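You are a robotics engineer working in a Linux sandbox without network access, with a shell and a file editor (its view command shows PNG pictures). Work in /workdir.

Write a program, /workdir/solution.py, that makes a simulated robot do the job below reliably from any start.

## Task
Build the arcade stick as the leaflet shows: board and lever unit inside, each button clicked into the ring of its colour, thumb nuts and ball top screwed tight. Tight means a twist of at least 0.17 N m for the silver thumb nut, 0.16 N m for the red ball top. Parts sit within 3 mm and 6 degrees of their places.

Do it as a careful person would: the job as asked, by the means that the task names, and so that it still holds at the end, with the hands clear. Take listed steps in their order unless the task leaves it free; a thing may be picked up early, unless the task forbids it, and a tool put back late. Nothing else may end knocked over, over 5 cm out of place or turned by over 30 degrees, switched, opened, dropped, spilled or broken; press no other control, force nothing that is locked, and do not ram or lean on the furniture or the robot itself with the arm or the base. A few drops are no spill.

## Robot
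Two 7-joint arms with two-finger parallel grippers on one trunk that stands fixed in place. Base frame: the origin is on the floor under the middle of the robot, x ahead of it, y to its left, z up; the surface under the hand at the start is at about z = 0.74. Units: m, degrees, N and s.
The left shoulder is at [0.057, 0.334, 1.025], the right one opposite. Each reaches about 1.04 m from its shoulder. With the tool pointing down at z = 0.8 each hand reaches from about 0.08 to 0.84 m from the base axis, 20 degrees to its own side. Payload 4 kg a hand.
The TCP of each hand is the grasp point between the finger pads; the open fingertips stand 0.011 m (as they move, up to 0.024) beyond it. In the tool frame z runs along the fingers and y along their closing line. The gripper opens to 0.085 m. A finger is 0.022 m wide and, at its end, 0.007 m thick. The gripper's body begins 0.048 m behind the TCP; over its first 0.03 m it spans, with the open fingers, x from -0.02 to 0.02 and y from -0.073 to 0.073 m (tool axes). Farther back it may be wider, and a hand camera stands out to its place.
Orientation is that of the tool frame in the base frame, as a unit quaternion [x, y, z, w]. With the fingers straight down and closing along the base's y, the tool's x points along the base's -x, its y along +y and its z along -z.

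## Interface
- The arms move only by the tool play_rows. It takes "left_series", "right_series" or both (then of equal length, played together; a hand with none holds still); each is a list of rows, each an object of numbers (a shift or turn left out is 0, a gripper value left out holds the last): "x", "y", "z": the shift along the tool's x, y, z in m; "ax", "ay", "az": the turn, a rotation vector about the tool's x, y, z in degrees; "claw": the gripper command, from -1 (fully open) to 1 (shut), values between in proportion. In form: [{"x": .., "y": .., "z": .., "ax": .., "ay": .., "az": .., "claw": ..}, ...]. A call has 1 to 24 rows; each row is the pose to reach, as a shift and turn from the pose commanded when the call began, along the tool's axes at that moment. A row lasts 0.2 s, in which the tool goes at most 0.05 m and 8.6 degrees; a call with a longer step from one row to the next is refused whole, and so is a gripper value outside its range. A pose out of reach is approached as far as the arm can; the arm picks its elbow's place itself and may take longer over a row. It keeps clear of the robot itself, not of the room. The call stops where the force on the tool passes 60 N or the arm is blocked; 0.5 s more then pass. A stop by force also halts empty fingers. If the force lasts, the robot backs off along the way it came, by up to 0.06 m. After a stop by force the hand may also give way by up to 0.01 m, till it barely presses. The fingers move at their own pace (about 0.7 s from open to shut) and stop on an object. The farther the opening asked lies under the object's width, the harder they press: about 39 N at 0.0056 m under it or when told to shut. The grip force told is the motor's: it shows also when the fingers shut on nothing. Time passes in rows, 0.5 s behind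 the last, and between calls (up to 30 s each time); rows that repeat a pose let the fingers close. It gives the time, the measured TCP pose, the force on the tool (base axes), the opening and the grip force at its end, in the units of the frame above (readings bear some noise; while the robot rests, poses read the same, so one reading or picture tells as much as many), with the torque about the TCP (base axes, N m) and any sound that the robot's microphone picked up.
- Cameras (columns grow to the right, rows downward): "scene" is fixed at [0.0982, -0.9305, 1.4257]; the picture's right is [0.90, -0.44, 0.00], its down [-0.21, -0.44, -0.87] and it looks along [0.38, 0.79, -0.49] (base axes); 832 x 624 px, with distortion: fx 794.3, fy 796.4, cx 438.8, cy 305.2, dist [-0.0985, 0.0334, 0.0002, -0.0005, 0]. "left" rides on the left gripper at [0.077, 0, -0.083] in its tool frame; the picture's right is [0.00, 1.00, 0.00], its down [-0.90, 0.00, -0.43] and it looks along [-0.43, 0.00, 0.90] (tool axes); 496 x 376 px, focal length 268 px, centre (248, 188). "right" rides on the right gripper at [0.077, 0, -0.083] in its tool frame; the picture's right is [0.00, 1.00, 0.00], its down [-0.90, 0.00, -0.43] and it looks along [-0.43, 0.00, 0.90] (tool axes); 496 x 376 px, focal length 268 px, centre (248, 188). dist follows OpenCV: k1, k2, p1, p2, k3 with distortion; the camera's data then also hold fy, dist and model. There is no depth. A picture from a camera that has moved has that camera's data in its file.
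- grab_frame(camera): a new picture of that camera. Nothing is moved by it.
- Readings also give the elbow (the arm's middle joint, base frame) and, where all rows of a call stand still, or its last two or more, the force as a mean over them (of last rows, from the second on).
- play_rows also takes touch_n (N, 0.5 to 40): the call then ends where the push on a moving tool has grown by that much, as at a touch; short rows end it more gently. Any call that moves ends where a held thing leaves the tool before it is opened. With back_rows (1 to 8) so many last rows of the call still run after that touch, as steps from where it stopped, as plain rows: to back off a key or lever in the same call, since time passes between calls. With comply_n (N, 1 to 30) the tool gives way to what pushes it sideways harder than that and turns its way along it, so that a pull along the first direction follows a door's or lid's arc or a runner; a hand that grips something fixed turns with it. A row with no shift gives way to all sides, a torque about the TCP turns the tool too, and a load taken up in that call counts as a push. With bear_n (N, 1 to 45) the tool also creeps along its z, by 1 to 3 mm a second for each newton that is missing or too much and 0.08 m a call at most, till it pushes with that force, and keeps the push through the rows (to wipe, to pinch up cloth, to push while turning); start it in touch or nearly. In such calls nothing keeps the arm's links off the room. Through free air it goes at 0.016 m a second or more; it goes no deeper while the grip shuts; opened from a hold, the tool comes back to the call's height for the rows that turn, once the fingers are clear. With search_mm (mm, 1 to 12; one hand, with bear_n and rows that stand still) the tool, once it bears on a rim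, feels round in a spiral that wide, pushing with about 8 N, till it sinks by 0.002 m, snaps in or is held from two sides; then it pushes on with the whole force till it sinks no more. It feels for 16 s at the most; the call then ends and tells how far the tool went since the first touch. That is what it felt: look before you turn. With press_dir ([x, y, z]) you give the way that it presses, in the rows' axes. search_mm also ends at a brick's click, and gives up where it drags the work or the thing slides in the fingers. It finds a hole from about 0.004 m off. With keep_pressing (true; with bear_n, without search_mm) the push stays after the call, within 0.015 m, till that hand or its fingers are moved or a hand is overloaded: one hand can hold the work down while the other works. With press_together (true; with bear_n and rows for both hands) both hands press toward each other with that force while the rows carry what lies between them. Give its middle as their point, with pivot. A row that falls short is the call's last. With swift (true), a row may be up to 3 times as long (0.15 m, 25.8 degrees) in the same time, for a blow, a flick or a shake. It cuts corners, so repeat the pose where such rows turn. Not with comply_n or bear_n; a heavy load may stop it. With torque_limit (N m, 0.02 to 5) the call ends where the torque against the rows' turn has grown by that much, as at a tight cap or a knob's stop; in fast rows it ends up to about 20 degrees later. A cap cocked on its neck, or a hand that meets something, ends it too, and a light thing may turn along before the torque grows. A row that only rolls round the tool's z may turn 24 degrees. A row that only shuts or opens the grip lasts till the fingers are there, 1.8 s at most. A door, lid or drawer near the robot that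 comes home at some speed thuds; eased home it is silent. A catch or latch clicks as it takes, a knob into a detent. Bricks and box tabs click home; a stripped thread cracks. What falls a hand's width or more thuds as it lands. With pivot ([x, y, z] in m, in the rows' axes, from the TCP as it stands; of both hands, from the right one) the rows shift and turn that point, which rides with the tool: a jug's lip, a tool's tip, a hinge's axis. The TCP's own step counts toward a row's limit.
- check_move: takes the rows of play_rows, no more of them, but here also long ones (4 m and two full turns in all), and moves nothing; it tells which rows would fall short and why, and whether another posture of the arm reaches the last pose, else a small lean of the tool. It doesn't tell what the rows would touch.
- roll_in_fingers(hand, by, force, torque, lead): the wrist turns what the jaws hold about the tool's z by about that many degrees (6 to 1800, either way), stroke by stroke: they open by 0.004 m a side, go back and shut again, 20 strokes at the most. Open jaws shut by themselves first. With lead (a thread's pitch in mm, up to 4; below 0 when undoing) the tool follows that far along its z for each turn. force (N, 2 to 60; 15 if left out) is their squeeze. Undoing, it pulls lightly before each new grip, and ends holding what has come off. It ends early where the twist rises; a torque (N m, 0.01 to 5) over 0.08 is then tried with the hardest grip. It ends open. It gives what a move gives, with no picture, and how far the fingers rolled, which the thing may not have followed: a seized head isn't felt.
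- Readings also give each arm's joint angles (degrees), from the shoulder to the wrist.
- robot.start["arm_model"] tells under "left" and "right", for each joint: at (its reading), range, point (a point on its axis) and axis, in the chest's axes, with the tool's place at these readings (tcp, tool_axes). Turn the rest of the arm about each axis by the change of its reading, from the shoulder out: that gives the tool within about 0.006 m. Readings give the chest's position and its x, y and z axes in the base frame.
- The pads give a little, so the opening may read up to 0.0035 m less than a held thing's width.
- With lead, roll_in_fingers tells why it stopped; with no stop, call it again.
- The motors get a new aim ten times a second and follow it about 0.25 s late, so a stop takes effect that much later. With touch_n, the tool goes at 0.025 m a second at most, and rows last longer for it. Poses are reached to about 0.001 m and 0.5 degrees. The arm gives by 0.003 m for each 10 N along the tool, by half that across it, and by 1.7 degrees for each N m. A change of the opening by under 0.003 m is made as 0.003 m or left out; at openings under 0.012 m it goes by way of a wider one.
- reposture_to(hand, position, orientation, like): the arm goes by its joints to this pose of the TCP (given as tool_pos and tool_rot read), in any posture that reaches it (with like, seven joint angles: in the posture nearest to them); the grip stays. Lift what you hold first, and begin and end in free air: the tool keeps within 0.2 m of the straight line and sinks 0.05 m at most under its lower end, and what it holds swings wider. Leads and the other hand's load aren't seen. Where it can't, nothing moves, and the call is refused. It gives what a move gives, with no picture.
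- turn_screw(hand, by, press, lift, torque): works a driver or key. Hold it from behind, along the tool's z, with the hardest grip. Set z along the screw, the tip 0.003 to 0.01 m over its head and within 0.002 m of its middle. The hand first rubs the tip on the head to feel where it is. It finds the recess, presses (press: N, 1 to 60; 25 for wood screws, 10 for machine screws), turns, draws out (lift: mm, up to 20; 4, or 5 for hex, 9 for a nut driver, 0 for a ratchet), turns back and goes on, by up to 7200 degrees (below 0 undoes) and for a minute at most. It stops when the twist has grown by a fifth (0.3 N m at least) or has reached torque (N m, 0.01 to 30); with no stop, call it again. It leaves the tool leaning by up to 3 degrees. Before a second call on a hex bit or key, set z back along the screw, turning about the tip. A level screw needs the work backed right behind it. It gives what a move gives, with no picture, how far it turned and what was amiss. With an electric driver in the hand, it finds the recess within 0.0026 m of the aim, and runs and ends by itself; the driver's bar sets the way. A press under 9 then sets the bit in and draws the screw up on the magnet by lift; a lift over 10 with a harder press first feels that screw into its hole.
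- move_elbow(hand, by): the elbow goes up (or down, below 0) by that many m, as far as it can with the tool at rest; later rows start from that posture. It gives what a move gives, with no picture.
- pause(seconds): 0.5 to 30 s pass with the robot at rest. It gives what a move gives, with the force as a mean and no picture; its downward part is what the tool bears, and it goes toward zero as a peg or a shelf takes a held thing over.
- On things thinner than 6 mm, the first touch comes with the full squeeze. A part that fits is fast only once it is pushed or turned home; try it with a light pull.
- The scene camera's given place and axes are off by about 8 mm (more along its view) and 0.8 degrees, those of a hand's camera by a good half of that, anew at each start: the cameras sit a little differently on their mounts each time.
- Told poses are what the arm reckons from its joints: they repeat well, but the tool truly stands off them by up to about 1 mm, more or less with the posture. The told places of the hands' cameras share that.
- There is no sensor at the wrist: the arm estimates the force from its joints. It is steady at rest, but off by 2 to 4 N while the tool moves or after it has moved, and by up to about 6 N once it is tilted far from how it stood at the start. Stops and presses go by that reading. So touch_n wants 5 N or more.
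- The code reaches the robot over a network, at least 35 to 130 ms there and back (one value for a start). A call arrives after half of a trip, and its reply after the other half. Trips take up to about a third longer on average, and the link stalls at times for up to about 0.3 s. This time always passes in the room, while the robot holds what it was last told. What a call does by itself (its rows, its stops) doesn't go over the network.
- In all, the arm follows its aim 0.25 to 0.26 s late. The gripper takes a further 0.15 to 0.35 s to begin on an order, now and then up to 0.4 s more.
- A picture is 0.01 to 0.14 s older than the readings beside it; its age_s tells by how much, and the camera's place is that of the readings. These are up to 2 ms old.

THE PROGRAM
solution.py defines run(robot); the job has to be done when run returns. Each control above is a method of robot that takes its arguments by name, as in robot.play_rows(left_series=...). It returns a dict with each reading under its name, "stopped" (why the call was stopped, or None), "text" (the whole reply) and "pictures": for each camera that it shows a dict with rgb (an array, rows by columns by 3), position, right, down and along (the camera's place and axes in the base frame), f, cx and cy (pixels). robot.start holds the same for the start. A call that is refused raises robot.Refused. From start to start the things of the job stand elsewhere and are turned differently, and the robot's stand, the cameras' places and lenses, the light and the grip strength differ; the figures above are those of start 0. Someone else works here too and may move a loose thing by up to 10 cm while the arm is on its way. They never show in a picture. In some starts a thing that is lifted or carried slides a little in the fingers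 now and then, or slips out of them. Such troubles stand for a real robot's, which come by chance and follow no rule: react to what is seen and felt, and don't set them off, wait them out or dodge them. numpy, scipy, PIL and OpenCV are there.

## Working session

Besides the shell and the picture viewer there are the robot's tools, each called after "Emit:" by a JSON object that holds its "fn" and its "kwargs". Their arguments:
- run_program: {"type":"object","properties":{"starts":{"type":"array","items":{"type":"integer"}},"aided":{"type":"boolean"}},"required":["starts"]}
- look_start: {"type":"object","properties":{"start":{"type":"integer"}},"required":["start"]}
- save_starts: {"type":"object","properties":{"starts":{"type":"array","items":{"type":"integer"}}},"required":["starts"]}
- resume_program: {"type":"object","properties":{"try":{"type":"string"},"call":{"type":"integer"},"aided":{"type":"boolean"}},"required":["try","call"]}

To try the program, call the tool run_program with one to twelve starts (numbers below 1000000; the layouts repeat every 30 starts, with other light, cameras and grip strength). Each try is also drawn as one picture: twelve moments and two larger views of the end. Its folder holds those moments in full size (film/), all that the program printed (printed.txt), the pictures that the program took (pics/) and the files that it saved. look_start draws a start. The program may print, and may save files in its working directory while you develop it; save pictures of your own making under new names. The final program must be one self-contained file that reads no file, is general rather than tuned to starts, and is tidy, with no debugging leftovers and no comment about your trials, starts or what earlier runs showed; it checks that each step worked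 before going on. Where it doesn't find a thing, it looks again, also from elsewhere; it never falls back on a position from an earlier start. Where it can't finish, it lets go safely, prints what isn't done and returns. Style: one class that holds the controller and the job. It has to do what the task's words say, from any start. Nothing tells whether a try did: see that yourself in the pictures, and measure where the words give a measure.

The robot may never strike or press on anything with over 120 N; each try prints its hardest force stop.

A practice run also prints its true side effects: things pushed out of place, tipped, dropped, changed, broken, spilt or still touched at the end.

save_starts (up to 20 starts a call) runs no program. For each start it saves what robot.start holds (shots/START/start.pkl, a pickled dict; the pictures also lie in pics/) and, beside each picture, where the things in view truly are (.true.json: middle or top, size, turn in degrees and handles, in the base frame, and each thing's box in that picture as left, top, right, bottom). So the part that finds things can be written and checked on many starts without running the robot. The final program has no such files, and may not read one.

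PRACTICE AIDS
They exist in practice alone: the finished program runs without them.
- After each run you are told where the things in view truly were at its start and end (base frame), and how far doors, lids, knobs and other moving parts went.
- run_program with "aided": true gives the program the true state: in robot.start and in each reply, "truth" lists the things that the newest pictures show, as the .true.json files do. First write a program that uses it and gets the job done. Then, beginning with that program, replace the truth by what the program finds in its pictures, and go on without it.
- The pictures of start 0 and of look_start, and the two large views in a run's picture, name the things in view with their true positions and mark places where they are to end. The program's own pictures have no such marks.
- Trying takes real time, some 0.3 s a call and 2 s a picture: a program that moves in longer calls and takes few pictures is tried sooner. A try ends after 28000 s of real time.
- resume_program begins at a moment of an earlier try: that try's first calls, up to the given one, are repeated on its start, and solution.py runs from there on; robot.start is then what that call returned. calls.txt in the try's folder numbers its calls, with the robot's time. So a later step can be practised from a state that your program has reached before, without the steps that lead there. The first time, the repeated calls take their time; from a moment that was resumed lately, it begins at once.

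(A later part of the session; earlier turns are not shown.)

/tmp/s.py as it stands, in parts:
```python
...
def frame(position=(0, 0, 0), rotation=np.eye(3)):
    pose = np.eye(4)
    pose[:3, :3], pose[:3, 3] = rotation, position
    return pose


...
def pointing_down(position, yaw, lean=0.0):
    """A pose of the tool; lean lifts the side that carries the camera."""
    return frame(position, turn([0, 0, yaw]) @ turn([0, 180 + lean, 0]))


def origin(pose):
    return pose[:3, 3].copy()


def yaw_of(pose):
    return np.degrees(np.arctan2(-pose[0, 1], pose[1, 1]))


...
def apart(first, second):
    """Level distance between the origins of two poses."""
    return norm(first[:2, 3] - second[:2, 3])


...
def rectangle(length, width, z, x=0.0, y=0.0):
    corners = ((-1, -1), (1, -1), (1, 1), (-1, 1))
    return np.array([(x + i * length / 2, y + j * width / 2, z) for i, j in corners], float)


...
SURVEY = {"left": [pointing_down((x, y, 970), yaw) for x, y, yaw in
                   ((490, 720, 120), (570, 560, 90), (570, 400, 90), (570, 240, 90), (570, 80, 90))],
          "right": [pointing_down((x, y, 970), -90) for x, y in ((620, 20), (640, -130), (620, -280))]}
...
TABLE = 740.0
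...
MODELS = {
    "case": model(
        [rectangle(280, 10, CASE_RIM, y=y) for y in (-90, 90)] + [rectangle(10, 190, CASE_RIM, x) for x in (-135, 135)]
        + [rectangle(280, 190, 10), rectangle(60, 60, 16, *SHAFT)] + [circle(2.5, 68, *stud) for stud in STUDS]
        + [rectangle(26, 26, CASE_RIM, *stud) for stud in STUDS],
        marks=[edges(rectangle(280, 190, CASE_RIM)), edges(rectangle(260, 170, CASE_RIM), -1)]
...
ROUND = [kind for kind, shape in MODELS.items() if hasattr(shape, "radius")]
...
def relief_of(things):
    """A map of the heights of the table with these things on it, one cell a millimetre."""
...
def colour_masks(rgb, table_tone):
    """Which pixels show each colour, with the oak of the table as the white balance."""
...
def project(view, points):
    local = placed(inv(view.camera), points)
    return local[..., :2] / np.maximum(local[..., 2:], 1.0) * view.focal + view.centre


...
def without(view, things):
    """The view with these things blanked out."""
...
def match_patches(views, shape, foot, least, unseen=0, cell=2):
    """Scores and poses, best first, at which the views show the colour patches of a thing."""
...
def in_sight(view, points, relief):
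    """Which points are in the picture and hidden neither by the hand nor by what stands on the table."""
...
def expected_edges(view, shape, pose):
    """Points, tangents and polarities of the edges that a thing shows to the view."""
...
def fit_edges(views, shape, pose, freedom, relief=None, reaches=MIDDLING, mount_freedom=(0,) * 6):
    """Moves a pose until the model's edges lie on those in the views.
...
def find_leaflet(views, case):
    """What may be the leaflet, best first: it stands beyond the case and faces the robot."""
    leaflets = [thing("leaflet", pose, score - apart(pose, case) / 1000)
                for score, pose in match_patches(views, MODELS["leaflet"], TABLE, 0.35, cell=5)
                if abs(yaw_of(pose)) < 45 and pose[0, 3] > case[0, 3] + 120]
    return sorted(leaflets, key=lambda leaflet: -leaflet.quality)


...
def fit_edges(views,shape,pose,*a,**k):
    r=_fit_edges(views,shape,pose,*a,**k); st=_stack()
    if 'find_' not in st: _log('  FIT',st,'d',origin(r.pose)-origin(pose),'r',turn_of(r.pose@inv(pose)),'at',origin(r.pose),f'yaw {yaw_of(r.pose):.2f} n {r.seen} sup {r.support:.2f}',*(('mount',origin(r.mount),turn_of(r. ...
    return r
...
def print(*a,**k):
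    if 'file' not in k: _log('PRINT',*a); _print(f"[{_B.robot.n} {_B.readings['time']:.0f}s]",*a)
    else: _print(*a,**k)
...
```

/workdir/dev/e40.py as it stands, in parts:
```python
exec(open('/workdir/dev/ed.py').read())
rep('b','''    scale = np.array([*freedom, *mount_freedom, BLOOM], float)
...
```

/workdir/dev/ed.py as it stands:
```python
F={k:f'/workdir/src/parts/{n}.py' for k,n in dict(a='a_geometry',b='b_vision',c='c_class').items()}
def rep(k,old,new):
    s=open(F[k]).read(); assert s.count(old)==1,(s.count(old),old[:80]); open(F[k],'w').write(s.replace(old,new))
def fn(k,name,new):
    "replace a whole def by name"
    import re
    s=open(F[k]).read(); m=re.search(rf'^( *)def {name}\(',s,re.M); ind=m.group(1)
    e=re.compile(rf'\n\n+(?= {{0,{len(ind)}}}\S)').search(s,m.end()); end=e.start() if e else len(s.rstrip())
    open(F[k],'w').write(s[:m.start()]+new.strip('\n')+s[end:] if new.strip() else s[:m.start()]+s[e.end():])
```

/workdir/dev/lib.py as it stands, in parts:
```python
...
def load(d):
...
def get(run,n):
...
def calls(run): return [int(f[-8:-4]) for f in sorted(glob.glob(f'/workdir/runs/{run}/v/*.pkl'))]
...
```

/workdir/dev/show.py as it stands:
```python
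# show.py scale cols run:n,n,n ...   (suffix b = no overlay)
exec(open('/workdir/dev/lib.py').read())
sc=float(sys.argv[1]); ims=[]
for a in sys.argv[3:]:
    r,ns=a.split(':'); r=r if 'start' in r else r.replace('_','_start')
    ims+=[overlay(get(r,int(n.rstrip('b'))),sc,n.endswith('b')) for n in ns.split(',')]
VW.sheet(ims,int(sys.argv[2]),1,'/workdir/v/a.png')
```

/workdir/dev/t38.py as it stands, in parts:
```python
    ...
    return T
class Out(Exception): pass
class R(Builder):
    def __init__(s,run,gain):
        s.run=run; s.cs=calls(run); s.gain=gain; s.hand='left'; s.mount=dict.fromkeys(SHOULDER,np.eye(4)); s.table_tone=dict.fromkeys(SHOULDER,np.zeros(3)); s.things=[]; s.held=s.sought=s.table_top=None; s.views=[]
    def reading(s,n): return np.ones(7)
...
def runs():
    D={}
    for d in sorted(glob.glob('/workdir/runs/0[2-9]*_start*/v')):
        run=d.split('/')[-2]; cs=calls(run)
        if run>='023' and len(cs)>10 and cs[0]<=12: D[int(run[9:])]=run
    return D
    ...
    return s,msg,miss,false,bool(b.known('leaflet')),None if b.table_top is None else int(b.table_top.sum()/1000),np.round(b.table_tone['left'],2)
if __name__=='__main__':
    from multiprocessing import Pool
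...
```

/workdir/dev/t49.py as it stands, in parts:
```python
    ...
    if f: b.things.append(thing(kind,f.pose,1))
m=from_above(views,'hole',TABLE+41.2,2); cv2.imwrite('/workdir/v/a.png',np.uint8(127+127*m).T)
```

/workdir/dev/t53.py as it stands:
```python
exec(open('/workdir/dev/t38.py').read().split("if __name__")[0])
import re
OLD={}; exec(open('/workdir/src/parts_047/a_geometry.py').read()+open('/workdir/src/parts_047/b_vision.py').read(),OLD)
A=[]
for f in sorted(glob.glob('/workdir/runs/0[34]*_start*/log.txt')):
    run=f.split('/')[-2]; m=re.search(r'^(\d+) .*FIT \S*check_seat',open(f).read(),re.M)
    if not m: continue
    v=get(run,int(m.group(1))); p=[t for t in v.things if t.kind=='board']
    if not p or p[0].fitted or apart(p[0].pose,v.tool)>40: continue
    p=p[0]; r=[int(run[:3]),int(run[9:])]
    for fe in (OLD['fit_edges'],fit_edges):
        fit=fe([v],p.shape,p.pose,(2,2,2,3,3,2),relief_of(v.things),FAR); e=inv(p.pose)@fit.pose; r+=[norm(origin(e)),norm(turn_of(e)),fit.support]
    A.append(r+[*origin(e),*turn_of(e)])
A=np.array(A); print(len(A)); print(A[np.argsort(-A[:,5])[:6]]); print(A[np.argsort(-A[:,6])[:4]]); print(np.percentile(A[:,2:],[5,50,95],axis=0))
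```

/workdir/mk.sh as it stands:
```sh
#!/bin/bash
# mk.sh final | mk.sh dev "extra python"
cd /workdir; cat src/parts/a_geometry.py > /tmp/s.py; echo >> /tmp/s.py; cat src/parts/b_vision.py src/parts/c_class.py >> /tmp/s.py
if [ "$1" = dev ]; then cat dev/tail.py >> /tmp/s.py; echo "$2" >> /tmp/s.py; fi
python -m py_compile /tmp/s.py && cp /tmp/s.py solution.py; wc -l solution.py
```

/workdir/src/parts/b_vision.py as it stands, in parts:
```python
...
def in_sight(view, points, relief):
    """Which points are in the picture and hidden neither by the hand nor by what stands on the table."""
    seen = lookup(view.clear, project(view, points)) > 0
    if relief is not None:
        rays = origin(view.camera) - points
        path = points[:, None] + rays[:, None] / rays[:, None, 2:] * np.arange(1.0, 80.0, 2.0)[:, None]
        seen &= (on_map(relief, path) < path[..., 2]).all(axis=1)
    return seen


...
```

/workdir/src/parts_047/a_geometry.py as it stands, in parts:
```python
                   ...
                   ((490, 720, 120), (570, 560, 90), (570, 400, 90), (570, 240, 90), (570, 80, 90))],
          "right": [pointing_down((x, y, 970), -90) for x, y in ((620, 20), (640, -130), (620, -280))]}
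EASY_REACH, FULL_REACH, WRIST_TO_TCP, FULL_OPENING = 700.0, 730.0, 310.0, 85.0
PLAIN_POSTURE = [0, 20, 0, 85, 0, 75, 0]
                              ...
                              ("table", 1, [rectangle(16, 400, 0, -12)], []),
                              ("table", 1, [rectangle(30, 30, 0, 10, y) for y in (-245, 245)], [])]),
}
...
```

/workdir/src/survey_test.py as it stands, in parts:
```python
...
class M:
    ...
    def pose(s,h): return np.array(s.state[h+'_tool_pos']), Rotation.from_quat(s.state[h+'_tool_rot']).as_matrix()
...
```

```bash
cd /workdir && W=170 ./lg 048_273 300 400 'FIT|PRINT|STEP' | head -40; cat > dev/t46.py <<'E'
exec(open('/workdir/dev/t38.py').read().split("if __name__")[0])
run=sys.argv[1]; kind=sys.argv[2]; p=np.array(eval(sys.argv[3]),float); lo,hi=int(sys.argv[4]),int(sys.argv[5]); shape=MODELS[kind]
out=[]
for n in calls(run):
    if not lo<=n<=hi: continue
    v=get(run,n); P=np.array([[*p,752.]]); u=project(v,P)[0].astype(int)
    if in_sight(v,P,relief_of([t for t in v.things if t.kind not in ROUND]))[0]:
        f=fit_edges([v],shape,frame((*p,TABLE)),(4,4,0,0,0,0)); sc=[s for s,q in match_patches([v],shape,TABLE,-.5) if norm(q[:2,3]-p)<8]
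        im=cv2.copyMakeBorder(v.rgb[...,::-1],40,40,40,40,0)[u[1]:u[1]+80,u[0]:u[0]+80]; im=cv2.resize(im,None,fx=2,fy=2,interpolation=cv2.INTER_CUBIC); cv2.putText(im,f'{n} {f.seen}/{len(expected_edges(v,shape,f.pose)[0])} {f.support:.2f} {max(sc,default=-1):.2f}',(3,12),0,.4,(255,0,255)); out.append(im)
out=out[:40]
while len(out)%10: out.append(out[0]*0)
cv2.imwrite('/workdir/v/a.png',np.vstack([np.hstack(out[i:i+10]) for i in range(0,len(out),10)]))
E
python dev/t46.py 048_start273 nut 548.5,259 0 600
```

```text
310 616s STEP 6 nut panel (-123, -78, 5.4) real 971
327 646s FIT find/take_stock/note_fallen/settled d [2.7 -3.62 0.] r [0. 0. -0.02] at [698.13 496.76 740.] yaw -37.54 n 134 sup 0.25
329 653s FIT bring_over/take/confirm d [2.9 -0.99 0.] at [698.33 499.39 753.5] yaw -37.52 n 57 sup 0.26
329 653s PRINT Trying again: the nut is not where it was.
344 688s FIT take_stock/note_fallen/settled d [-3.73 -1.04 0.] at [709.32 454.81 740.] yaw -18.27 n 87 sup 0.54
349 703s FIT bring_over/take/confirm d [-1.35 0.32 0.] at [711.69 456.17 752.03] yaw -18.26 n 18 sup 0.67
352 711s FIT bring_over/take/confirm d [-0.07 0.5 0.] at [711.62 456.67 752.03] yaw -18.26 n 78 sup 0.35
352 711s PRINT Trying again: the nut is not where it was.
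373 756s FIT take_stock/note_fallen/settled d [-3.74 0.74 0.] r [0. 0. -0.02] at [722.11 487.51 740.] yaw -25.80 n 68 sup 0.56
379 773s FIT bring_over/take/confirm d [-3.09 -1.5 0.] at [722.76 485.28 756.35] yaw -25.77 n 12 sup 0.67
379 773s PRINT Trying again: the nut is not where it was.
```

View /workdir/v/a.png

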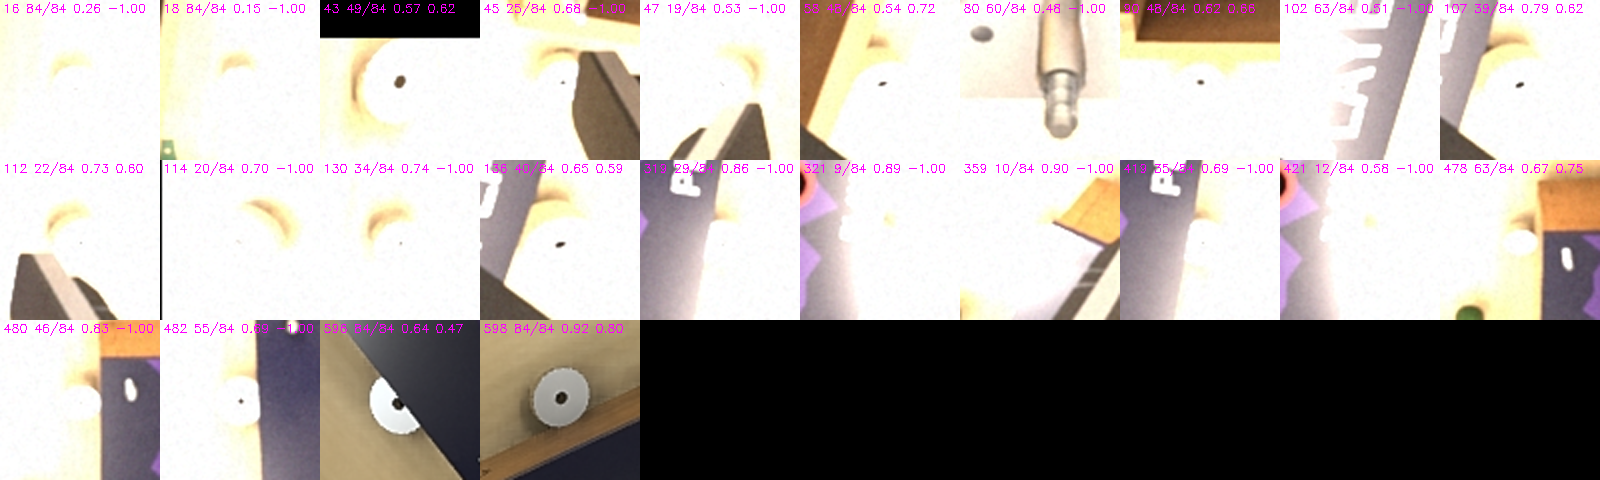

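```bash
cd /workdir && cat > dev/e41.py <<'E'
exec(open('/workdir/dev/ed.py').read())
rep('a','''          "right": [pointing_down((x, y, 970), -90) for x, y in ((620, 20), (640, -130), (620, -280))]}
''','''          "right": [pointing_down((x, y, 970), yaw) for x, y, yaw in
                    ((620, -280, -90), (640, -130, -90), (620, 20, -90), (490, 190, 90))]}
''')
E
python dev/e41.py; python - <<'E'
s=open('/workdir/dev/t38.py').read()
s=s.replace("class Out(Exception): pass","class Out(Exception): pass\nNEWS=SURVEY['right']").replace("        s.run=run; s.cs","        SURVEY['right']=NEWS if run>='049' else NEWS[2::-1]\n        s.run=run; s.cs")
open('/workdir/dev/t38.py','w').write(s)
E
time OMP_NUM_THREADS=1 python dev/t38.py 0 -50
```

```text
208  [] [('cover', 0.03)] True 824 [0.12 0.34 5.25]
215  ['nut'] [] True 561 [0.13 0.29 5.8 ]
217  [] [('white button', 0.03)] True 775 [0.12 0.26 5.43]
219  [] [('white button', 0.01)] True 809 [0.15 0.31 5.18]
237  ['nut'] [] True 788 [0.12 0.29 5.23]
244  ['nut'] [] True 764 [0.19 0.31 5.31]
247  [] [('white button', 0.07)] True 775 [0.2  0.37 5.06]
250  [] [('cover', 0.01)] True 737 [0.18 0.35 5.4 ]
273  ['board', 'nut'] [] True 559 [0.13 0.29 5.8 ]
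50 miss 5 false 5 noleaflet 0
real	6m54.840s
user	13m32.780s
sys	0m1.297s
```

```bash
cd /workdir && cat dev/t24.py
```

```text
# offline test of note_fallen's logic
import sys; sys.path.insert(0,'/workdir/dev')
from t21 import *
from multiprocessing import Pool
cv2.setNumThreads(1)
def top_of(c):
    f=glob.glob(f'/workdir/runs/027_start{c.run[9:]}/step2.pkl')
    f=f or [g for g in glob.glob('/workdir/runs/02[45]*/step0.pkl') if int(g.split('start')[1].split('/')[0])%30==int(c.run[9:])%30]
    if f:
        d=pickle.load(open(f[0],'rb'))[1]; r=relief_of([SimpleNamespace(**t,shape=MODELS[t['kind']]) for t in d['things']])>TABLE
        return cv2.morphologyEx(np.uint8(d['table_top']|r),cv2.MORPH_CLOSE,np.ones((61,61),np.uint8))>0
    t=np.zeros(MAP_SIZE[::-1],bool); t[300:1450,200:700]=1; return t
def one(c):
    shape=MODELS[c.kind]; out=f'{c.run[2]}_{c.run[-2:]} {c.n} {c.kind[:6]} t{c.tilt} z{c.c[2]-740:.0f}'; t0=time.time()
    mid=(0,0,np.vstack(shape.solids)[:,2].max()/2); vs=[get(c.run,n) for n in c.wide]
    things=[t for t in vs[0].things if t.kind!=c.kind or c.kind in ROUND]; relief=relief_of(things); others=[t for t in things if t.kind in ROUND or t.kind in("board","lever","leaflet") and not t.fitted]
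    vs=[confined(without(v,others),top_of(c)) for v in vs]
    spots=likely_spots(vs,shape,relief); ks=[k for k,p in enumerate(spots) if norm(p[:2,3]-c.c[:2])<20][:1]
    fits=sorted((fit_fallen(vs,shape,p,relief) for p in spots),key=evidence,reverse=True)
    k=next((k for k,f in enumerate(fits) if norm(placed(f.pose,mid)-c.c)<20),None)
    if k is None: return out+f' MISSED spot{ks} of {len(spots)}'
    g=fits[k]; f=fit_fallen([without(get(c.run,n),others) for n in c.close],shape,g.pose,relief); e=norm(placed(f.pose,mid)-c.c)
    ok=k<3 and evidence(g)>0 and f.seen>90 and f.support>.68 and e<2 and abs(tilt_of(f.pose)-c.tilt)<6
    return out+f' spot{ks} k{k} ev{evidence(g):.0f} | e{e:.1f} t{tilt_of(f.pose):.0f} n{f.seen} s{f.support:.2f} {time.time()-t0:.0f}s '+('ok' if ok else 'BAD')
if __name__=='__main__':
    cs=[c for c in cases() if len(sys.argv)<2 or any(k in c.kind for k in sys.argv[1:])]
    with Pool(2) as p: R=p.map(one,sorted(cs,key=lambda c:c.kind),1)
    print('\n'.join(r for r in R if not r.endswith('ok') or ' k0 ' not in r)); print(sum(r.endswith('ok') for r in R),'of',len(R)); open('/tmp/t24.txt','w').write('\n'.join(R))
```

```bash
cd /workdir && cp /tmp/t24.txt /tmp/t24_old.txt; grep -c ok /tmp/t24_old.txt; wc -l /tmp/t24_old.txt; time OMP_NUM_THREADS=1 python dev/t24.py | tail -25
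```

```text
10
9 /tmp/t24_old.txt
7_31 331 cover t0 z71 spot[4] k0 ev13 | e3.9 t1 n98 s0.72 2s BAD
6_t0 67 lever t0 z40 spot[0] k0 ev176 | e3.2 t16 n372 s0.19 2s BAD
6_32 44 lever t68 z39 MISSED spot[] of 10
6_35 43 lever t85 z46 MISSED spot[] of 10
6_38 43 lever t0 z40 spot[0] k0 ev184 | e4.9 t5 n343 s0.09 2s BAD
7_31 87 nut t0 z6 spot[0] k1 ev68 | e0.6 t1 n252 s0.96 3s ok
7_31 114 nut t0 z68 spot[0] k1 ev94 | e0.6 t1 n252 s0.97 3s ok
7_31 139 nut t0 z68 spot[1] k1 ev58 | e0.5 t1 n252 s0.95 3s ok
7_41 145 nut t0 z63 MISSED spot[] of 10
6_31 177 panel t0 z70 MISSED spot[] of 10
6_38 121 panel t0 z54 MISSED spot[] of 10
7_41 234 red bu t0 z72 MISSED spot[] of 10
49 of 58
real	2m25.132s
user	4m43.932s
sys	0m0.449s
```

```bash
cd /workdir && mv src/parts src/parts_new && cp -r src/parts_045 src/parts && OMP_NUM_THREADS=1 python dev/t24.py | tail -25; rm -r src/parts && mv src/parts_new src/parts; grep -c BLOOM src/parts/b_vision.py; ./mk.sh dev ""
```

```text
7_31 331 cover t0 z71 spot[4] k0 ev16 | e4.2 t1 n99 s0.75 2s BAD
6_t0 67 lever t0 z40 spot[0] k0 ev178 | e5.1 t17 n377 s0.20 2s BAD
6_32 44 lever t68 z39 MISSED spot[5] of 10
6_35 43 lever t85 z46 spot[1] k5 ev-44 | e10.9 t20 n416 s0.22 1s BAD
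6_38 43 lever t0 z40 spot[0] k0 ev181 | e6.1 t16 n394 s0.16 1s BAD
7_31 87 nut t0 z6 spot[0] k1 ev66 | e0.6 t1 n252 s0.97 3s ok
7_31 114 nut t0 z68 spot[0] k1 ev94 | e0.7 t1 n252 s0.97 3s ok
7_31 139 nut t0 z68 spot[1] k1 ev57 | e0.7 t1 n252 s0.95 3s ok
7_41 145 nut t0 z63 MISSED spot[] of 10
6_31 177 panel t0 z70 MISSED spot[] of 10
6_38 121 panel t0 z54 MISSED spot[] of 10
7_41 234 red bu t0 z72 MISSED spot[] of 10
49 of 58
2
1473 solution.py
```

Emit:
{"fn": "run_program", "kwargs": {"starts": [273,215], "aided": true}}

```text
start 273: the program ran to its end; ended at 1408 s after 801 calls; force stops 0; side effects: none; picture: runs/049_start273/film.png
truly, at the start (base frame, m): arcade stick case middle [0.68, 0.147, 0.774], turned -99.0 degrees; encoder board middle [0.645, 0.35, 0.745], turned 5.0 degrees; lever unit middle [0.615, 0.727, 0.78], turned 26.0 degrees; top panel middle [0.694, 0.474, 0.764], turned -111.0 degrees; shaft cover middle [0.435, -0.091, 0.754], turned 98.0 degrees; dust washer middle [0.714, -0.065, 0.754], turned -106.0 degrees; silver thumb nut middle [0.653, -0.077, 0.746], turned -34.0 degrees; silver thumb nut middle [0.549, 0.259, 0.746], turned -17.0 degrees; silver thumb nut middle [0.426, -0.014, 0.746], turned -105.0 degrees; silver thumb nut middle [0.535, 0.084, 0.746], turned -113.0 degrees; red arcade button middle [0.475, -0.155, 0.755], turned -81.0 degrees; yellow arcade button middle [0.795, -0.182, 0.755], turned -117.0 degrees; green arcade button middle [0.486, 0.16, 0.755], turned -168.0 degrees; blue arcade button middle [0.518, -0.27, 0.755], turned -76.0 degrees; red arcade button middle [0.446, 0.092, 0.755], turned 155.0 degrees; yellow arcade button middle [0.49, -0.054, 0.755], turned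 49.0 degrees
truly, at the end (base frame, m): arcade stick case middle [0.641, 0.164, 0.774], turned -99.0 degrees; top panel middle [0.64, 0.165, 0.794], turned -99.0 degrees; shaft cover middle [0.645, 0.243, 0.806], turned 93.0 degrees; dust washer middle [0.645, 0.243, 0.798], turned -81.0 degrees; silver thumb nut middle [0.583, 0.298, 0.803], turned -161.0 degrees; silver thumb nut middle [0.699, 0.03, 0.803], turned 79.0 degrees; silver thumb nut middle [0.737, 0.273, 0.803], turned -111.0 degrees; silver thumb nut middle [0.545, 0.055, 0.803], turned -65.0 degrees; red arcade button middle [0.609, 0.178, 0.792], turned -63.0 degrees; yellow arcade button middle [0.617, 0.137, 0.792], turned 31.0 degrees; green arcade button middle [0.649, 0.093, 0.792], turned 162.0 degrees; blue arcade button middle [0.639, 0.055, 0.792], turned -17.0 degrees; red arcade button middle [0.648, 0.172, 0.792], turned -126.0 degrees; yellow arcade button middle [0.655, 0.131, 0.792], turned 110.0 degrees; green arcade button middle [0.611, 0.099, 0.792], turned -151.0 degrees; blue arcade button middle [0.601, 0.061, 0.792], turned -44.0 degrees
[442 839s] Trying again: the panel is not where it was.
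[465 882s] Trying again: the panel is not where it was.
[509 950s] Trying again: the panel is not where it was.
[797 1400s] The arcade stick is built.

start 215: the program ran to its end; ended at 1870 s after 1012 calls; force stops 0; side effects: none; picture: runs/049_start215/film.png
truly, at the start (base frame, m): arcade stick case middle [0.696, 0.186, 0.774], turned -95.0 degrees; encoder board middle [0.55, 0.423, 0.745], turned 86.0 degrees; lever unit middle [0.514, 0.548, 0.78], turned 174.0 degrees; top panel middle [0.713, 0.529, 0.764], turned -91.0 degrees; shaft cover middle [0.87, -0.095, 0.754], turned -147.0 degrees; dust washer middle [0.804, -0.024, 0.754], turned -117.0 degrees; silver thumb nut middle [0.554, 0.208, 0.746], turned 20.0 degrees; silver thumb nut middle [0.554, 0.259, 0.746], turned -83.0 degrees; silver thumb nut middle [0.527, 0.319, 0.746], turned -113.0 degrees; silver thumb nut middle [0.475, 0.276, 0.746], turned -148.0 degrees; red arcade button middle [0.466, -0.136, 0.755], turned -94.0 degrees; yellow arcade button middle [0.505, -0.029, 0.755], turned -93.0 degrees; green arcade button middle [0.492, -0.262, 0.755], turned 57.0 degrees; blue arcade button middle [0.697, -0.153, 0.755], turned 2.0 degrees; red arcade button middle [0.707, -0.039, 0.755], turned -162.0 degrees; yellow arcade button middle [0.531, -0.118, 0.755], turned 151.0 degrees
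truly, at the end (base frame, m): arcade stick case middle [0.658, 0.199, 0.774], turned -95.0 degrees; lever unit middle [0.657, 0.277, 0.79], turned -95.0 degrees; top panel middle [0.657, 0.2, 0.794], turned -95.0 degrees; shaft cover middle [0.87, -0.095, 0.754], turned -147.0 degrees; dust washer middle [0.804, -0.024, 0.754], turned -117.0 degrees; silver thumb nut middle [0.57, 0.083, 0.803], turned -113.0 degrees; silver thumb nut middle [0.59, 0.328, 0.803], turned 66.0 degrees; silver thumb nut middle [0.726, 0.07, 0.803], turned -90.0 degrees; silver thumb nut middle [0.746, 0.315, 0.803], turned 171.0 degrees; red arcade button middle [0.664, 0.207, 0.792], turned -59.0 degrees; yellow arcade button middle [0.675, 0.167, 0.792], turned -58.0 degrees; green arcade button middle [0.671, 0.128, 0.792], turned 150.0 degrees; blue arcade button middle [0.625, 0.093, 0.792], turned 36.0 degrees; red arcade button middle [0.625, 0.21, 0.792], turned -147.0 degrees; yellow arcade button middle [0.636, 0.17, 0.792], turned 176.0 degrees; green arcade button middle [0.633, 0.132, 0.792], turned -14.0 degrees
[691 1241s] Trying again: the cover is not where it was.
[761 1376s] Trying again: the cover did not come between the fingers as it should.
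[801 1456s] Trying again: the cover did not come between the fingers as it should.
[1008 1860s] Stopped: no cover is to be seen. Not done: cover, washer, ball.
```

```bash
cd /workdir && W=200 ./lg 049_215 680 805 'FIT|PRINT|STEP|take/' | head -50; W=200 ./lg 048_215 820 868 'FIT|PRINT|STEP|STOP' | head -30; W=200 ./lg 049_273 430 520 'FIT|PRINT|STEP' | head -40
```

```text
688 1239s l take/travel 9 [417.2 529.6 880.4] y-50 l0 e [-1.4 -0.5 0.1] F [-1.7 -1.5 2.9] Tz 0.16 w28.5 g0 J-60
690 1241s l take/travel 5 [417.9 529.9 815.] y-50 l0 e [-0.7 -0.2 -0.3] F [0.4 2.6 2.8] Tz -0.01 w28.5 g0 J-54
691 1241s FIT take/confirm d [-0.43 1.44 0.] at [418.14 531.53 740.] yaw -0.00 n 38 sup 0.21
691 1241s PRINT Trying again: the cover is not where it was.
754 1369s l take/travel 13 [427.7 363.2 880.8] y-70 l0 e [-0.3 0. 0.5] F [-0.1 1.4 4.4] Tz -0.05 w28.5 g0 J-83
756 1371s l take/travel 5 [427.9 363.1 815.] y-70 l0 e [-0.1 -0.1 -0.3] F [-0.2 1.4 3.1] Tz 0.02 w28.5 g0 J-76
757 1371s FIT take/confirm d [-0.1 -2.38 0.] at [427.91 360.78 740.] yaw -0.00 n 19 sup 0.42
758 1372s l take/move 1 [427.5 360.4 807.5] y-70 l0 e [-0.4 -0.4 -0.8] F [-0.4 1. 3.5] Tz 0.0 w28.5 g0 J-76
759 1374s l take/move 6 [428.3 360.4 780.4] y-70 l0 e [0.4 -0.4 0.1] F [0.4 2.1 4.4] Tz 0.03 w28.5 g0 J-72
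760 1375s l take/close_on/fing 1 [428.4 360.4 780.3] y-70 l0 e [0.5 -0.4 0.] F [0.7 1.6 4.5] Tz 0.04 w0.0 g34 J-72
761 1376s l take/close_on/fing 1 [428.4 360.4 780.3] y-70 l0 e [0.5 -0.4 0.] F [0.6 1.5 4.5] Tz 0.02 w28.1 g0 J-72
761 1376s PRINT Trying again: the cover did not come between the fingers as it should.
794 1449s l take/travel 12 [429.6 484.8 880.3] y140 l0 e [-0.3 0.3 0.] F [-0.4 0. 1.1] Tz 0.02 w28.9 g0 J68
796 1451s l take/travel 5 [429.8 484.8 815.5] y140 l0 e [-0.1 0.3 0.2] F [-0.4 -0.8 3.2] Tz -0.04 w28.9 g0 J70
797 1451s FIT take/confirm d [0.7 0.12 0.] at [430.57 484.66 740.] yaw -0.00 n 19 sup 0.47
798 1452s l take/move 1 [430.3 485. 808.2] y140 l0 e [-0.3 0.3 -0.1] F [-2.1 0.2 5.7] Tz 0.01 w28.9 g0 J70
799 1454s l take/move 6 [429.9 484.9 779.8] y140 l0 e [-0.7 0.2 -0.5] F [-0.7 0.4 3.8] Tz 0.0 w28.9 g0 J71
800 1455s l take/close_on/fing 1 [430.4 485.1 780.4] y140 l0 e [-0.2 0.4 0.1] F [-0.5 1.1 4.6] Tz -0.03 w0.0 g36 J70
801 1456s l take/close_on/fing 1 [430.4 485.1 780.3] y140 l0 e [-0.2 0.4 0.] F [-0.5 1. 4.4] Tz -0.03 w28.1 g0 J70
801 1456s PRINT Trying again: the cover did not come between the fingers as it should.
826 1526s FIT take/confirm d [-0.29 -0.07 0.] at [659.7 0.01 740.] yaw -0.00 n 50 sup 1.00
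830 1530s FIT take/measure_hold d [0.02 0.14 0.] at [1.05 0.19 38.7] yaw 49.80 n 19 sup 1.00
833 1535s FIT insert/check_hold/measure_hold d [0.35 -0.24 0.] at [1.4 -0.05 38.7] yaw 49.80 n 20 sup 1.00
833 1535s FIT insert/confirm d [0.11 -0.05 0.21] r [0. 0. 0.03] at [655.45 200.65 792.03] yaw -95.25 n 313 sup 0.99
837 1543s l ease/move 8 [656.4 280.2 859.9] y94 l0 e [1.7 0. 27.2] F [-1.8 1.1 4.5] Tz 0.03 w13.7 g46 J68 STOP stopped in row 3 (left hand): the force on the tool changed by as much as was asked; the 
841 1547s FIT insert/check_hold/measure_hold d [0.42 -0.11 0.] at [1.65 -0.04 38.7] yaw 49.80 n 20 sup 1.00
841 1547s FIT insert/confirm d [-0.04 0.04 -0.16] r [0. 0. -0.01] at [655.41 200.69 791.87] yaw -95.26 n 314 sup 0.99
845 1556s l ease/move 8 [655.6 280.6 860.] y94 l0 e [0.2 0.2 27.4] F [0.4 -0.3 4.3] Tz -0.05 w13.7 g46 J68 STOP stopped in row 3 (left hand): the force on the tool changed by as much as was asked; the
849 1559s FIT insert/check_hold/measure_hold d [-0.06 0.03 0.] at [1.38 0.04 38.7] yaw 49.80 n 19 sup 1.00
849 1559s FIT insert/confirm d [-0.06 -0.05 0.01] r [0. 0. 0.03] at [655.35 200.64 791.88] yaw -95.23 n 314 sup 0.99
851 1562s l ease/move 5 [652.6 280.7 869.] y95 l0 e [-1.1 0.4 11.7] F [-0.1 2. 4.3] Tz -0.02 w13.7 g46 J68 STOP stopped in row 4 (left hand): the force on the tool changed by as much as was asked; the
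854 1565s FIT insert/check_hold/measure_hold d [0.31 -0.42 0.] at [1.72 -0.39 38.7] yaw 49.80 n 19 sup 1.00
854 1565s FIT insert/confirm d [0.19 0.09 -0.12] r [0. 0. -0.02] at [655.55 200.73 791.76] yaw -95.25 n 314 sup 0.99
858 1573s l ease/move 8 [655.8 281.1 859.8] y94 l0 e [1.3 -0.3 27.3] F [-3.4 1.1 3.4] Tz 0.06 w13.7 g46 J68 STOP stopped in row 3 (left hand): the force on the tool changed by as much as was asked; th
862 1577s FIT insert/check_hold/measure_hold d [-0.22 0.14 0.] at [1.34 -0.04 38.7] yaw 49.80 n 19 sup 1.00
862 1577s FIT insert/confirm d [-0.22 -0.04 0.03] r [0. 0. 0.01] at [655.33 200.69 791.79] yaw -95.24 n 315 sup 0.99
866 1586s l ease/move 8 [654.3 279.8 848.8] y94 l0 e [-0.1 0.2 16.3] F [1.3 -0.7 2.8] Tz 0.02 w13.7 g46 J68 STOP stopped in row 4 (left hand): the force on the tool changed by as much as was asked; th
867 1588s PRINT Trying again: the panel does not take the cover.
430 825s STEP 9 red button panel (-8, 6, -15.0) real 1289
435 832s FIT take/confirm d [0.46 0.4 0.] at [446.44 91.83 740.] yaw -0.00 n 76 sup 0.79
439 835s FIT take/measure_hold d [-0.1 -0.33 0.] at [0.03 0.24 38.8] yaw -130.31 n 64 sup 0.89
442 839s FIT insert/check_hold/measure_hold d [-0.18 -0.04 0.] at [-0.15 0.2 38.8] yaw -130.31 n 63 sup 0.95
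442 839s FIT insert/confirm d [0. 0. 0.] at [640.75 165.07 792.26] yaw -99.00 n 0 sup 0.00
442 839s PRINT Trying again: the panel is not where it was.
458 874s FIT take/confirm d [-0.09 0.15 0.] at [445.74 92.35 740.] yaw -0.00 n 75 sup 0.88
462 878s FIT take/measure_hold d [0.36 0.78 0.] at [0.83 0.29 39.] yaw 110.11 n 62 sup 0.89
465 882s FIT insert/check_hold/measure_hold d [-0.6 0.08 0.] at [0.23 0.37 39.] yaw 110.11 n 63 sup 0.95
465 882s FIT insert/confirm d [0. 0. 0.] at [640.75 165.07 792.26] yaw -99.00 n 0 sup 0.00
465 882s PRINT Trying again: the panel is not where it was.
482 917s FIT take/confirm d [-0.08 -0.46 0.] at [444.45 92.98 740.] yaw -0.00 n 75 sup 0.79
486 921s FIT take/measure_hold d [0.02 -0.09 0.] at [-0.24 0.33 39.2] yaw 80.18 n 64 sup 0.88
489 925s FIT insert/check_hold/measure_hold d [-0.22 -0.27 0.] at [-0.46 0.06 39.2] yaw 80.18 n 63 sup 0.79
489 925s FIT insert/confirm d [-0.52 0.3 -0.06] r [0. 0. -0.11] at [640.23 165.37 792.21] yaw -99.11 n 537 sup 0.96
497 936s STEP 10 yellow button panel (31, 20, -15.0) real 1396
502 942s FIT take/confirm d [-0.24 0.16 0.] at [489.55 -53.25 740.] yaw -0.00 n 76 sup 0.70
506 946s FIT take/measure_hold d [0.3 0.12 0.] at [-0.41 0.17 38.9] yaw 69.80 n 66 sup 0.85
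509 950s FIT insert/check_hold/measure_hold d [-0.57 0.08 0.] at [-0.98 0.26 38.9] yaw 69.80 n 64 sup 0.88
509 950s FIT insert/confirm d [0. 0. 0.] at [640.23 165.37 792.21] yaw -99.11 n 0 sup 0.00
509 950s PRINT Trying again: the panel is not where it was.
```

```bash
cd /workdir && python - <<'E'
exec(open('/workdir/dev/lib.py').read())
for r in ('044_start215','048_start215','049_start215','048_start273','049_start273'):
    d=pickle.load(open(f'/workdir/runs/{r}/step0.pkl','rb'))[1]
    print(r,[(t['kind'],np.round(origin(t['pose'])[:2]),round(yaw_of(t['pose'])),round(float(t['quality']),2)) for t in d['things'] if t['kind'] in('leaflet','cover')])
E
for r in 043 044 047; do W=150 ./lg ${r}_215 600 900 'measure_hold.* n (19|2[0-9]) ' | head -3; done; python dev/show.py 0.8 4 049_215:3,5,7,9,12,14,16,20
```

```text
044_start215 [('leaflet', array([840., 170.]), 6, 0.3), ('cover', array([871., -95.]), 0, 0.23)]
048_start215 [('leaflet', array([840., 170.]), 6, 0.3), ('cover', array([870., -95.]), 0, 0.23)]
049_start215 [('leaflet', array([860.,  85.]), -3, 0.27)]
048_start273 [('leaflet', array([845.,  90.]), -6, 0.36), ('cover', array([433., -92.]), 0, 0.3)]
049_start273 [('leaflet', array([850.,  95.]), -9, 0.32), ('cover', array([435., -92.]), 0, 0.3)]
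744 1285s FIT take/measure_hold d [0.24 -0.85 0.] at [1.26 0.27 40.1] yaw 49.90 n 21 sup 1.00
747 1290s FIT insert/check_hold/measure_hold d [-0.3 -0.36 0.] at [0.96 -0.09 40.1] yaw 49.90 n 20 sup 1.00
755 1302s FIT insert/check_hold/measure_hold d [-0.25 0.1 0.] at [0.86 0.19 40.1] yaw 49.90 n 19 sup 1.00
```

View /workdir/v/a.png

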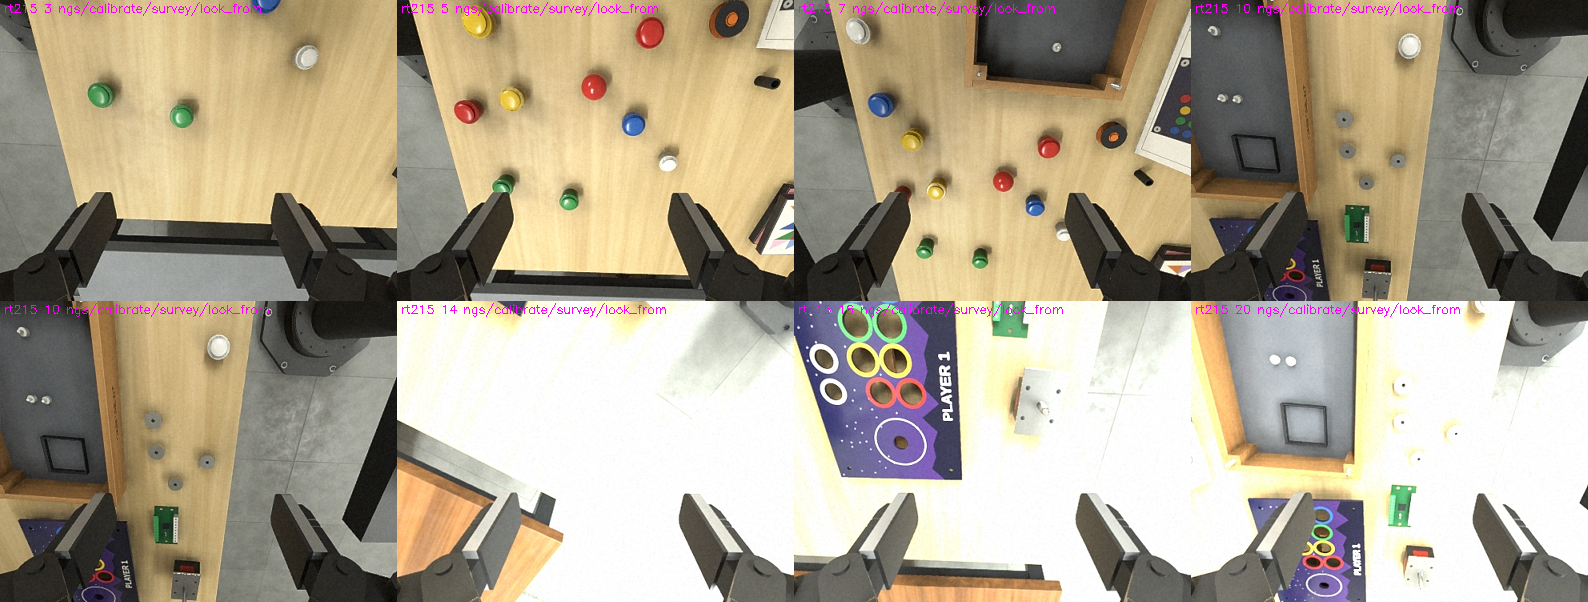

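```bash
cd /workdir && cat > dev/t54.py <<'E'
exec(open('/workdir/dev/t38.py').read().split("if __name__")[0])
base=MODELS['leaflet'].patches
ends=lambda y,w=30:[rectangle(30,w,0,20,s*y) for s in(-1,1)]
VAR=[base,base+[("table",-1,ends(190))],base+[("table",-1,ends(180,40))]*2]
def one(run):
    d=pickle.load(open(f'/workdir/runs/{run}/step0.pkl','rb')); n0,d=d
    things=[SimpleNamespace(**t,shape=MODELS[t['kind']]) for t in d['things'] if t['kind'] in('panel','rest','case','board','lever')]; V=[]
    for n in calls(run):
        if n>n0: break
        v=get(run,n)
        if 'find/' in v.stack: continue
        h=pickle.load(open(f'/workdir/runs/{run}/v/{n:04d}.pkl','rb'))['state']['hand']; v.camera=v.told@d['mount'][h]; v.masks=colour_masks(v.rgb,d['table_tone'][h]); V.append(without(v,things))
    case=[t for t in things if t.kind=='case'][0].pose; out=[]
    for p in VAR:
        MODELS['leaflet'].patches=p; L=find_leaflet(V,case); out.append([*L[0].pose[:2,3],yaw_of(L[0].pose),L[0].quality+apart(L[0].pose,case)/1000] if L else [0,0,0,0])
    return run,np.array(out),case[:2,3]
from multiprocessing import Pool
RS=[r for r in list(runs().values())+['048_start215','048_start273'] if os.path.exists(f'/workdir/runs/{r}/step0.pkl')]
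res=Pool(2).map(one,RS,1)
for k in range(len(VAR)):
    E=[]
    for run,o,c in res:
        med=np.median([x[1][j] for x in res if int(x[0][9:])%30==int(run[9:])%30 for j in range(len(VAR))],0); E.append((round(abs(o[k]-med)[:2].max()),run[2]+'_'+run[9:]))
    print(k,sorted(E)[::-1][:10],'min score',np.sort([o[k][3] for _,o,_ in res])[:4])
print({int(r[9:])%30:tuple(int(x) for x in (o[1][0]-c[0],o[1][1]-c[1],o[1][2])) for r,o,c in res})
for r,o,c in res:
    if r[-3:] in('215','273'): print(r,o.ravel())
E
time OMP_NUM_THREADS=1 python dev/t54.py
```

```text
multiprocessing.pool.RemoteTraceback: 
"""
Traceback (most recent call last):
  File "/workdir/dev/t54.py", line 15, in one
    MODELS['leaflet'].patches=p; L=find_leaflet(V,case); out.append([*L[0].pose[:2,3],yaw_of(L[0].pose),L[0].quality+apart(L[0].pose,case)/1000] if L else [0,0,0,0])
                                   ~~~~~~~~~~~~^^^^^^^^
  File "<string>", line 588, in find_leaflet
  File "<string>", line 465, in match_patches
ValueError: not enough values to unpack (expected 4, got 3)
"""

The above exception was the direct cause of the following exception:

Traceback (most recent call last):
  File "/workdir/dev/t54.py", line 19, in <module>
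    res=Pool(2).map(one,RS,1)
ValueError: not enough values to unpack (expected 4, got 3)

real	1m17.269s
user	2m28.967s
sys	0m2.941s
```

```bash
cd /workdir && sed -i 's/ends(190))/ends(190),[])/; s/ends(180,40))/ends(180,40),[])/' dev/t54.py && time OMP_NUM_THREADS=1 python dev/t54.py
```

```text
0 [(85, '9_215'), (20, '8_215'), (20, '4_246'), (20, '0_216'), (15, '5_153'), (15, '3_96'), (15, '2_234'), (15, '2_230'), (15, '0_213'), (12, '3_91')] min score [0.45 0.46 0.49 0.53]
1 [(20, '9_215'), (20, '8_215'), (15, '5_153'), (15, '0_59'), (15, '0_213'), (12, '2_231'), (10, '5_169'), (10, '3_96'), (10, '3_90'), (8, '3_91')] min score [0.5  0.54 0.58 0.62]
2 [(20, '9_215'), (20, '8_215'), (20, '4_245'), (15, '5_153'), (15, '4_147'), (15, '3_96'), (15, '2_237'), (15, '0_213'), (12, '3_91'), (12, '2_231')] min score [0.54 0.58 0.66 0.68]
{10: (199, 33, -9), 15: (155, 46, 6), 23: (230, -26, -3), 24: (217, -14, -3), 0: (177, -41, -5), 1: (202, -44, 12), 2: (183, 77, 12), 4: (217, 5, -5), 6: (201, -2, 9), 7: (205, -25, 3), 8: (175, -19, -12), 9: (164, 143, 0), 12: (181, 124, -3), 13: (145, -112, -5), 26: (205, -8, 9), 27: (172, 113, -12), 3: (165, -52, -5), 5: (143, -16, 6), 11: (181, 117, -5), 14: (206, -1, -12), 16: (159, 7, -3), 17: (196, 59, -3), 18: (201, 32, 3), 19: (196, -12, 6), 22: (189, 55, -12), 29: (214, 19, -5), 20: (201, 101, 3), 21: (208, 33, 6), 25: (202, -49, 12), 28: (215, 78, -12)}
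049_start215 [860.    85.    -3.     0.46 840.   165.     6.     0.5  840.   165.     6.     0.54]
049_start273 [850.    95.    -9.     0.49 850.    95.    -9.     0.58 850.    95.    -9.     0.66]
048_start215 [840.   170.     6.     0.45 840.   170.     6.     0.54 840.   170.     6.     0.58]
048_start273 [845.    90.    -6.     0.53 845.    95.    -6.     0.62 845.    95.    -6.     0.69]
real	2m32.221s
user	4m57.517s
sys	0m2.942s
```

```bash
cd /workdir && cat > dev/e42.py <<'E'
exec(open('/workdir/dev/ed.py').read())
rep('a','''                              ("table", 1, [rectangle(30, 30, 0, 10, y)''','''                              ("table", -1, [rectangle(30, 30, 0, 20, y) for y in (-190, 190)], []),
                              ("table", 1, [rectangle(30, 30, 0, 10, y)''')
rep('b','np.arange(1.0, 80.0, 2.0)','np.arange(3.0, 80.0, 2.0)')
E
python dev/e42.py; OMP_NUM_THREADS=1 python dev/t51.py | grep -E '^(seat|base|take)' | cut -c1-18,85-; OMP_NUM_THREADS=1 python dev/t24.py | tail -1; python dev/t53.py | head -4; ./mk.sh dev ""
```

```text
base case          0.   -0.04 -0.05] s [0.2  0.33 0.13] r 0.1 sup 0.73 0.49 dmax 0.52
base panel        m [ 0.02  0.03 -0.02] s [0.22 0.25 0.21] r 0.3 sup 0.92 0.66 dmax 0.33
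seat board        m [ 0.03 -0.22 -0.26] s [0.41 0.6  0.18] r 2.7 sup 0.89 0.78 dmax 0.95
seat lever         0.23  0.07 -0.06] s [0.35 0.18 0.19] r 0.5 sup 1.00 0.97 dmax 1.07
seat panel        0.18 0.09 0.27] s [0.3  0.23 0.22] r 0.2 sup 1.00 0.99 dmax 0.20
take ball         0.03 0.   0.  ] s [0.32 0.27 0.  ] r 0.0 sup 0.99 0.95 dmax 0.13
take board        m [-0.07 -0.46  0.  ] s [0.25 1.89 0.  ] r 1.9 sup 0.89 0.14 dmax 0.12
take button       m [ 0.04 -0.03  0.  ] s [0.23 0.28 0.  ] r 0.0 sup 0.80 0.63 dmax 0.29
take cover        m [ 0.18 -0.05  0.  ] s [0.18 0.44 0.  ] r 0.0 sup 0.99 0.96 dmax 0.18
take lever        m [ 0.19 -0.02  0.  ] s [0.26 0.2  0.  ] r 0.2 sup 0.92 0.81 dmax 0.14
take nut          m [-0.   -0.07  0.  ] s [0.34 0.43 0.  ] r 0.0 sup 0.90 0.07 dmax 0.31
take panel        m [-0.01  0.03  0.  ] s [0.15 0.17 0.  ] r 0.1 sup 0.99 0.98 dmax 0.17
take washer       m [ 0.01 -0.03  0.  ] s [0.24 0.22 0.  ] r 0.0 sup 0.93 0.81 dmax 0.11
take white button 21 -0.02  0.  ] s [0.65 0.23 0.  ] r 0.0 sup 0.77 0.09 dmax 0.20
48 of 58
70
[[ 44.   215.     1.     0.47   0.68   1.68   0.88   0.85  -1.55  -0.23  -0.6   -0.13   0.84   0.22]
 [ 47.   215.     0.84   0.23   0.61   1.49   0.84   0.86  -1.27   0.55  -0.54  -0.06   0.83   0.04]
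 [ 40.   211.     1.44   1.04   0.9    1.45   0.99   0.9    1.31   0.43  -0.45   0.78  -0.61  -0.  ]
1474 solution.py
```

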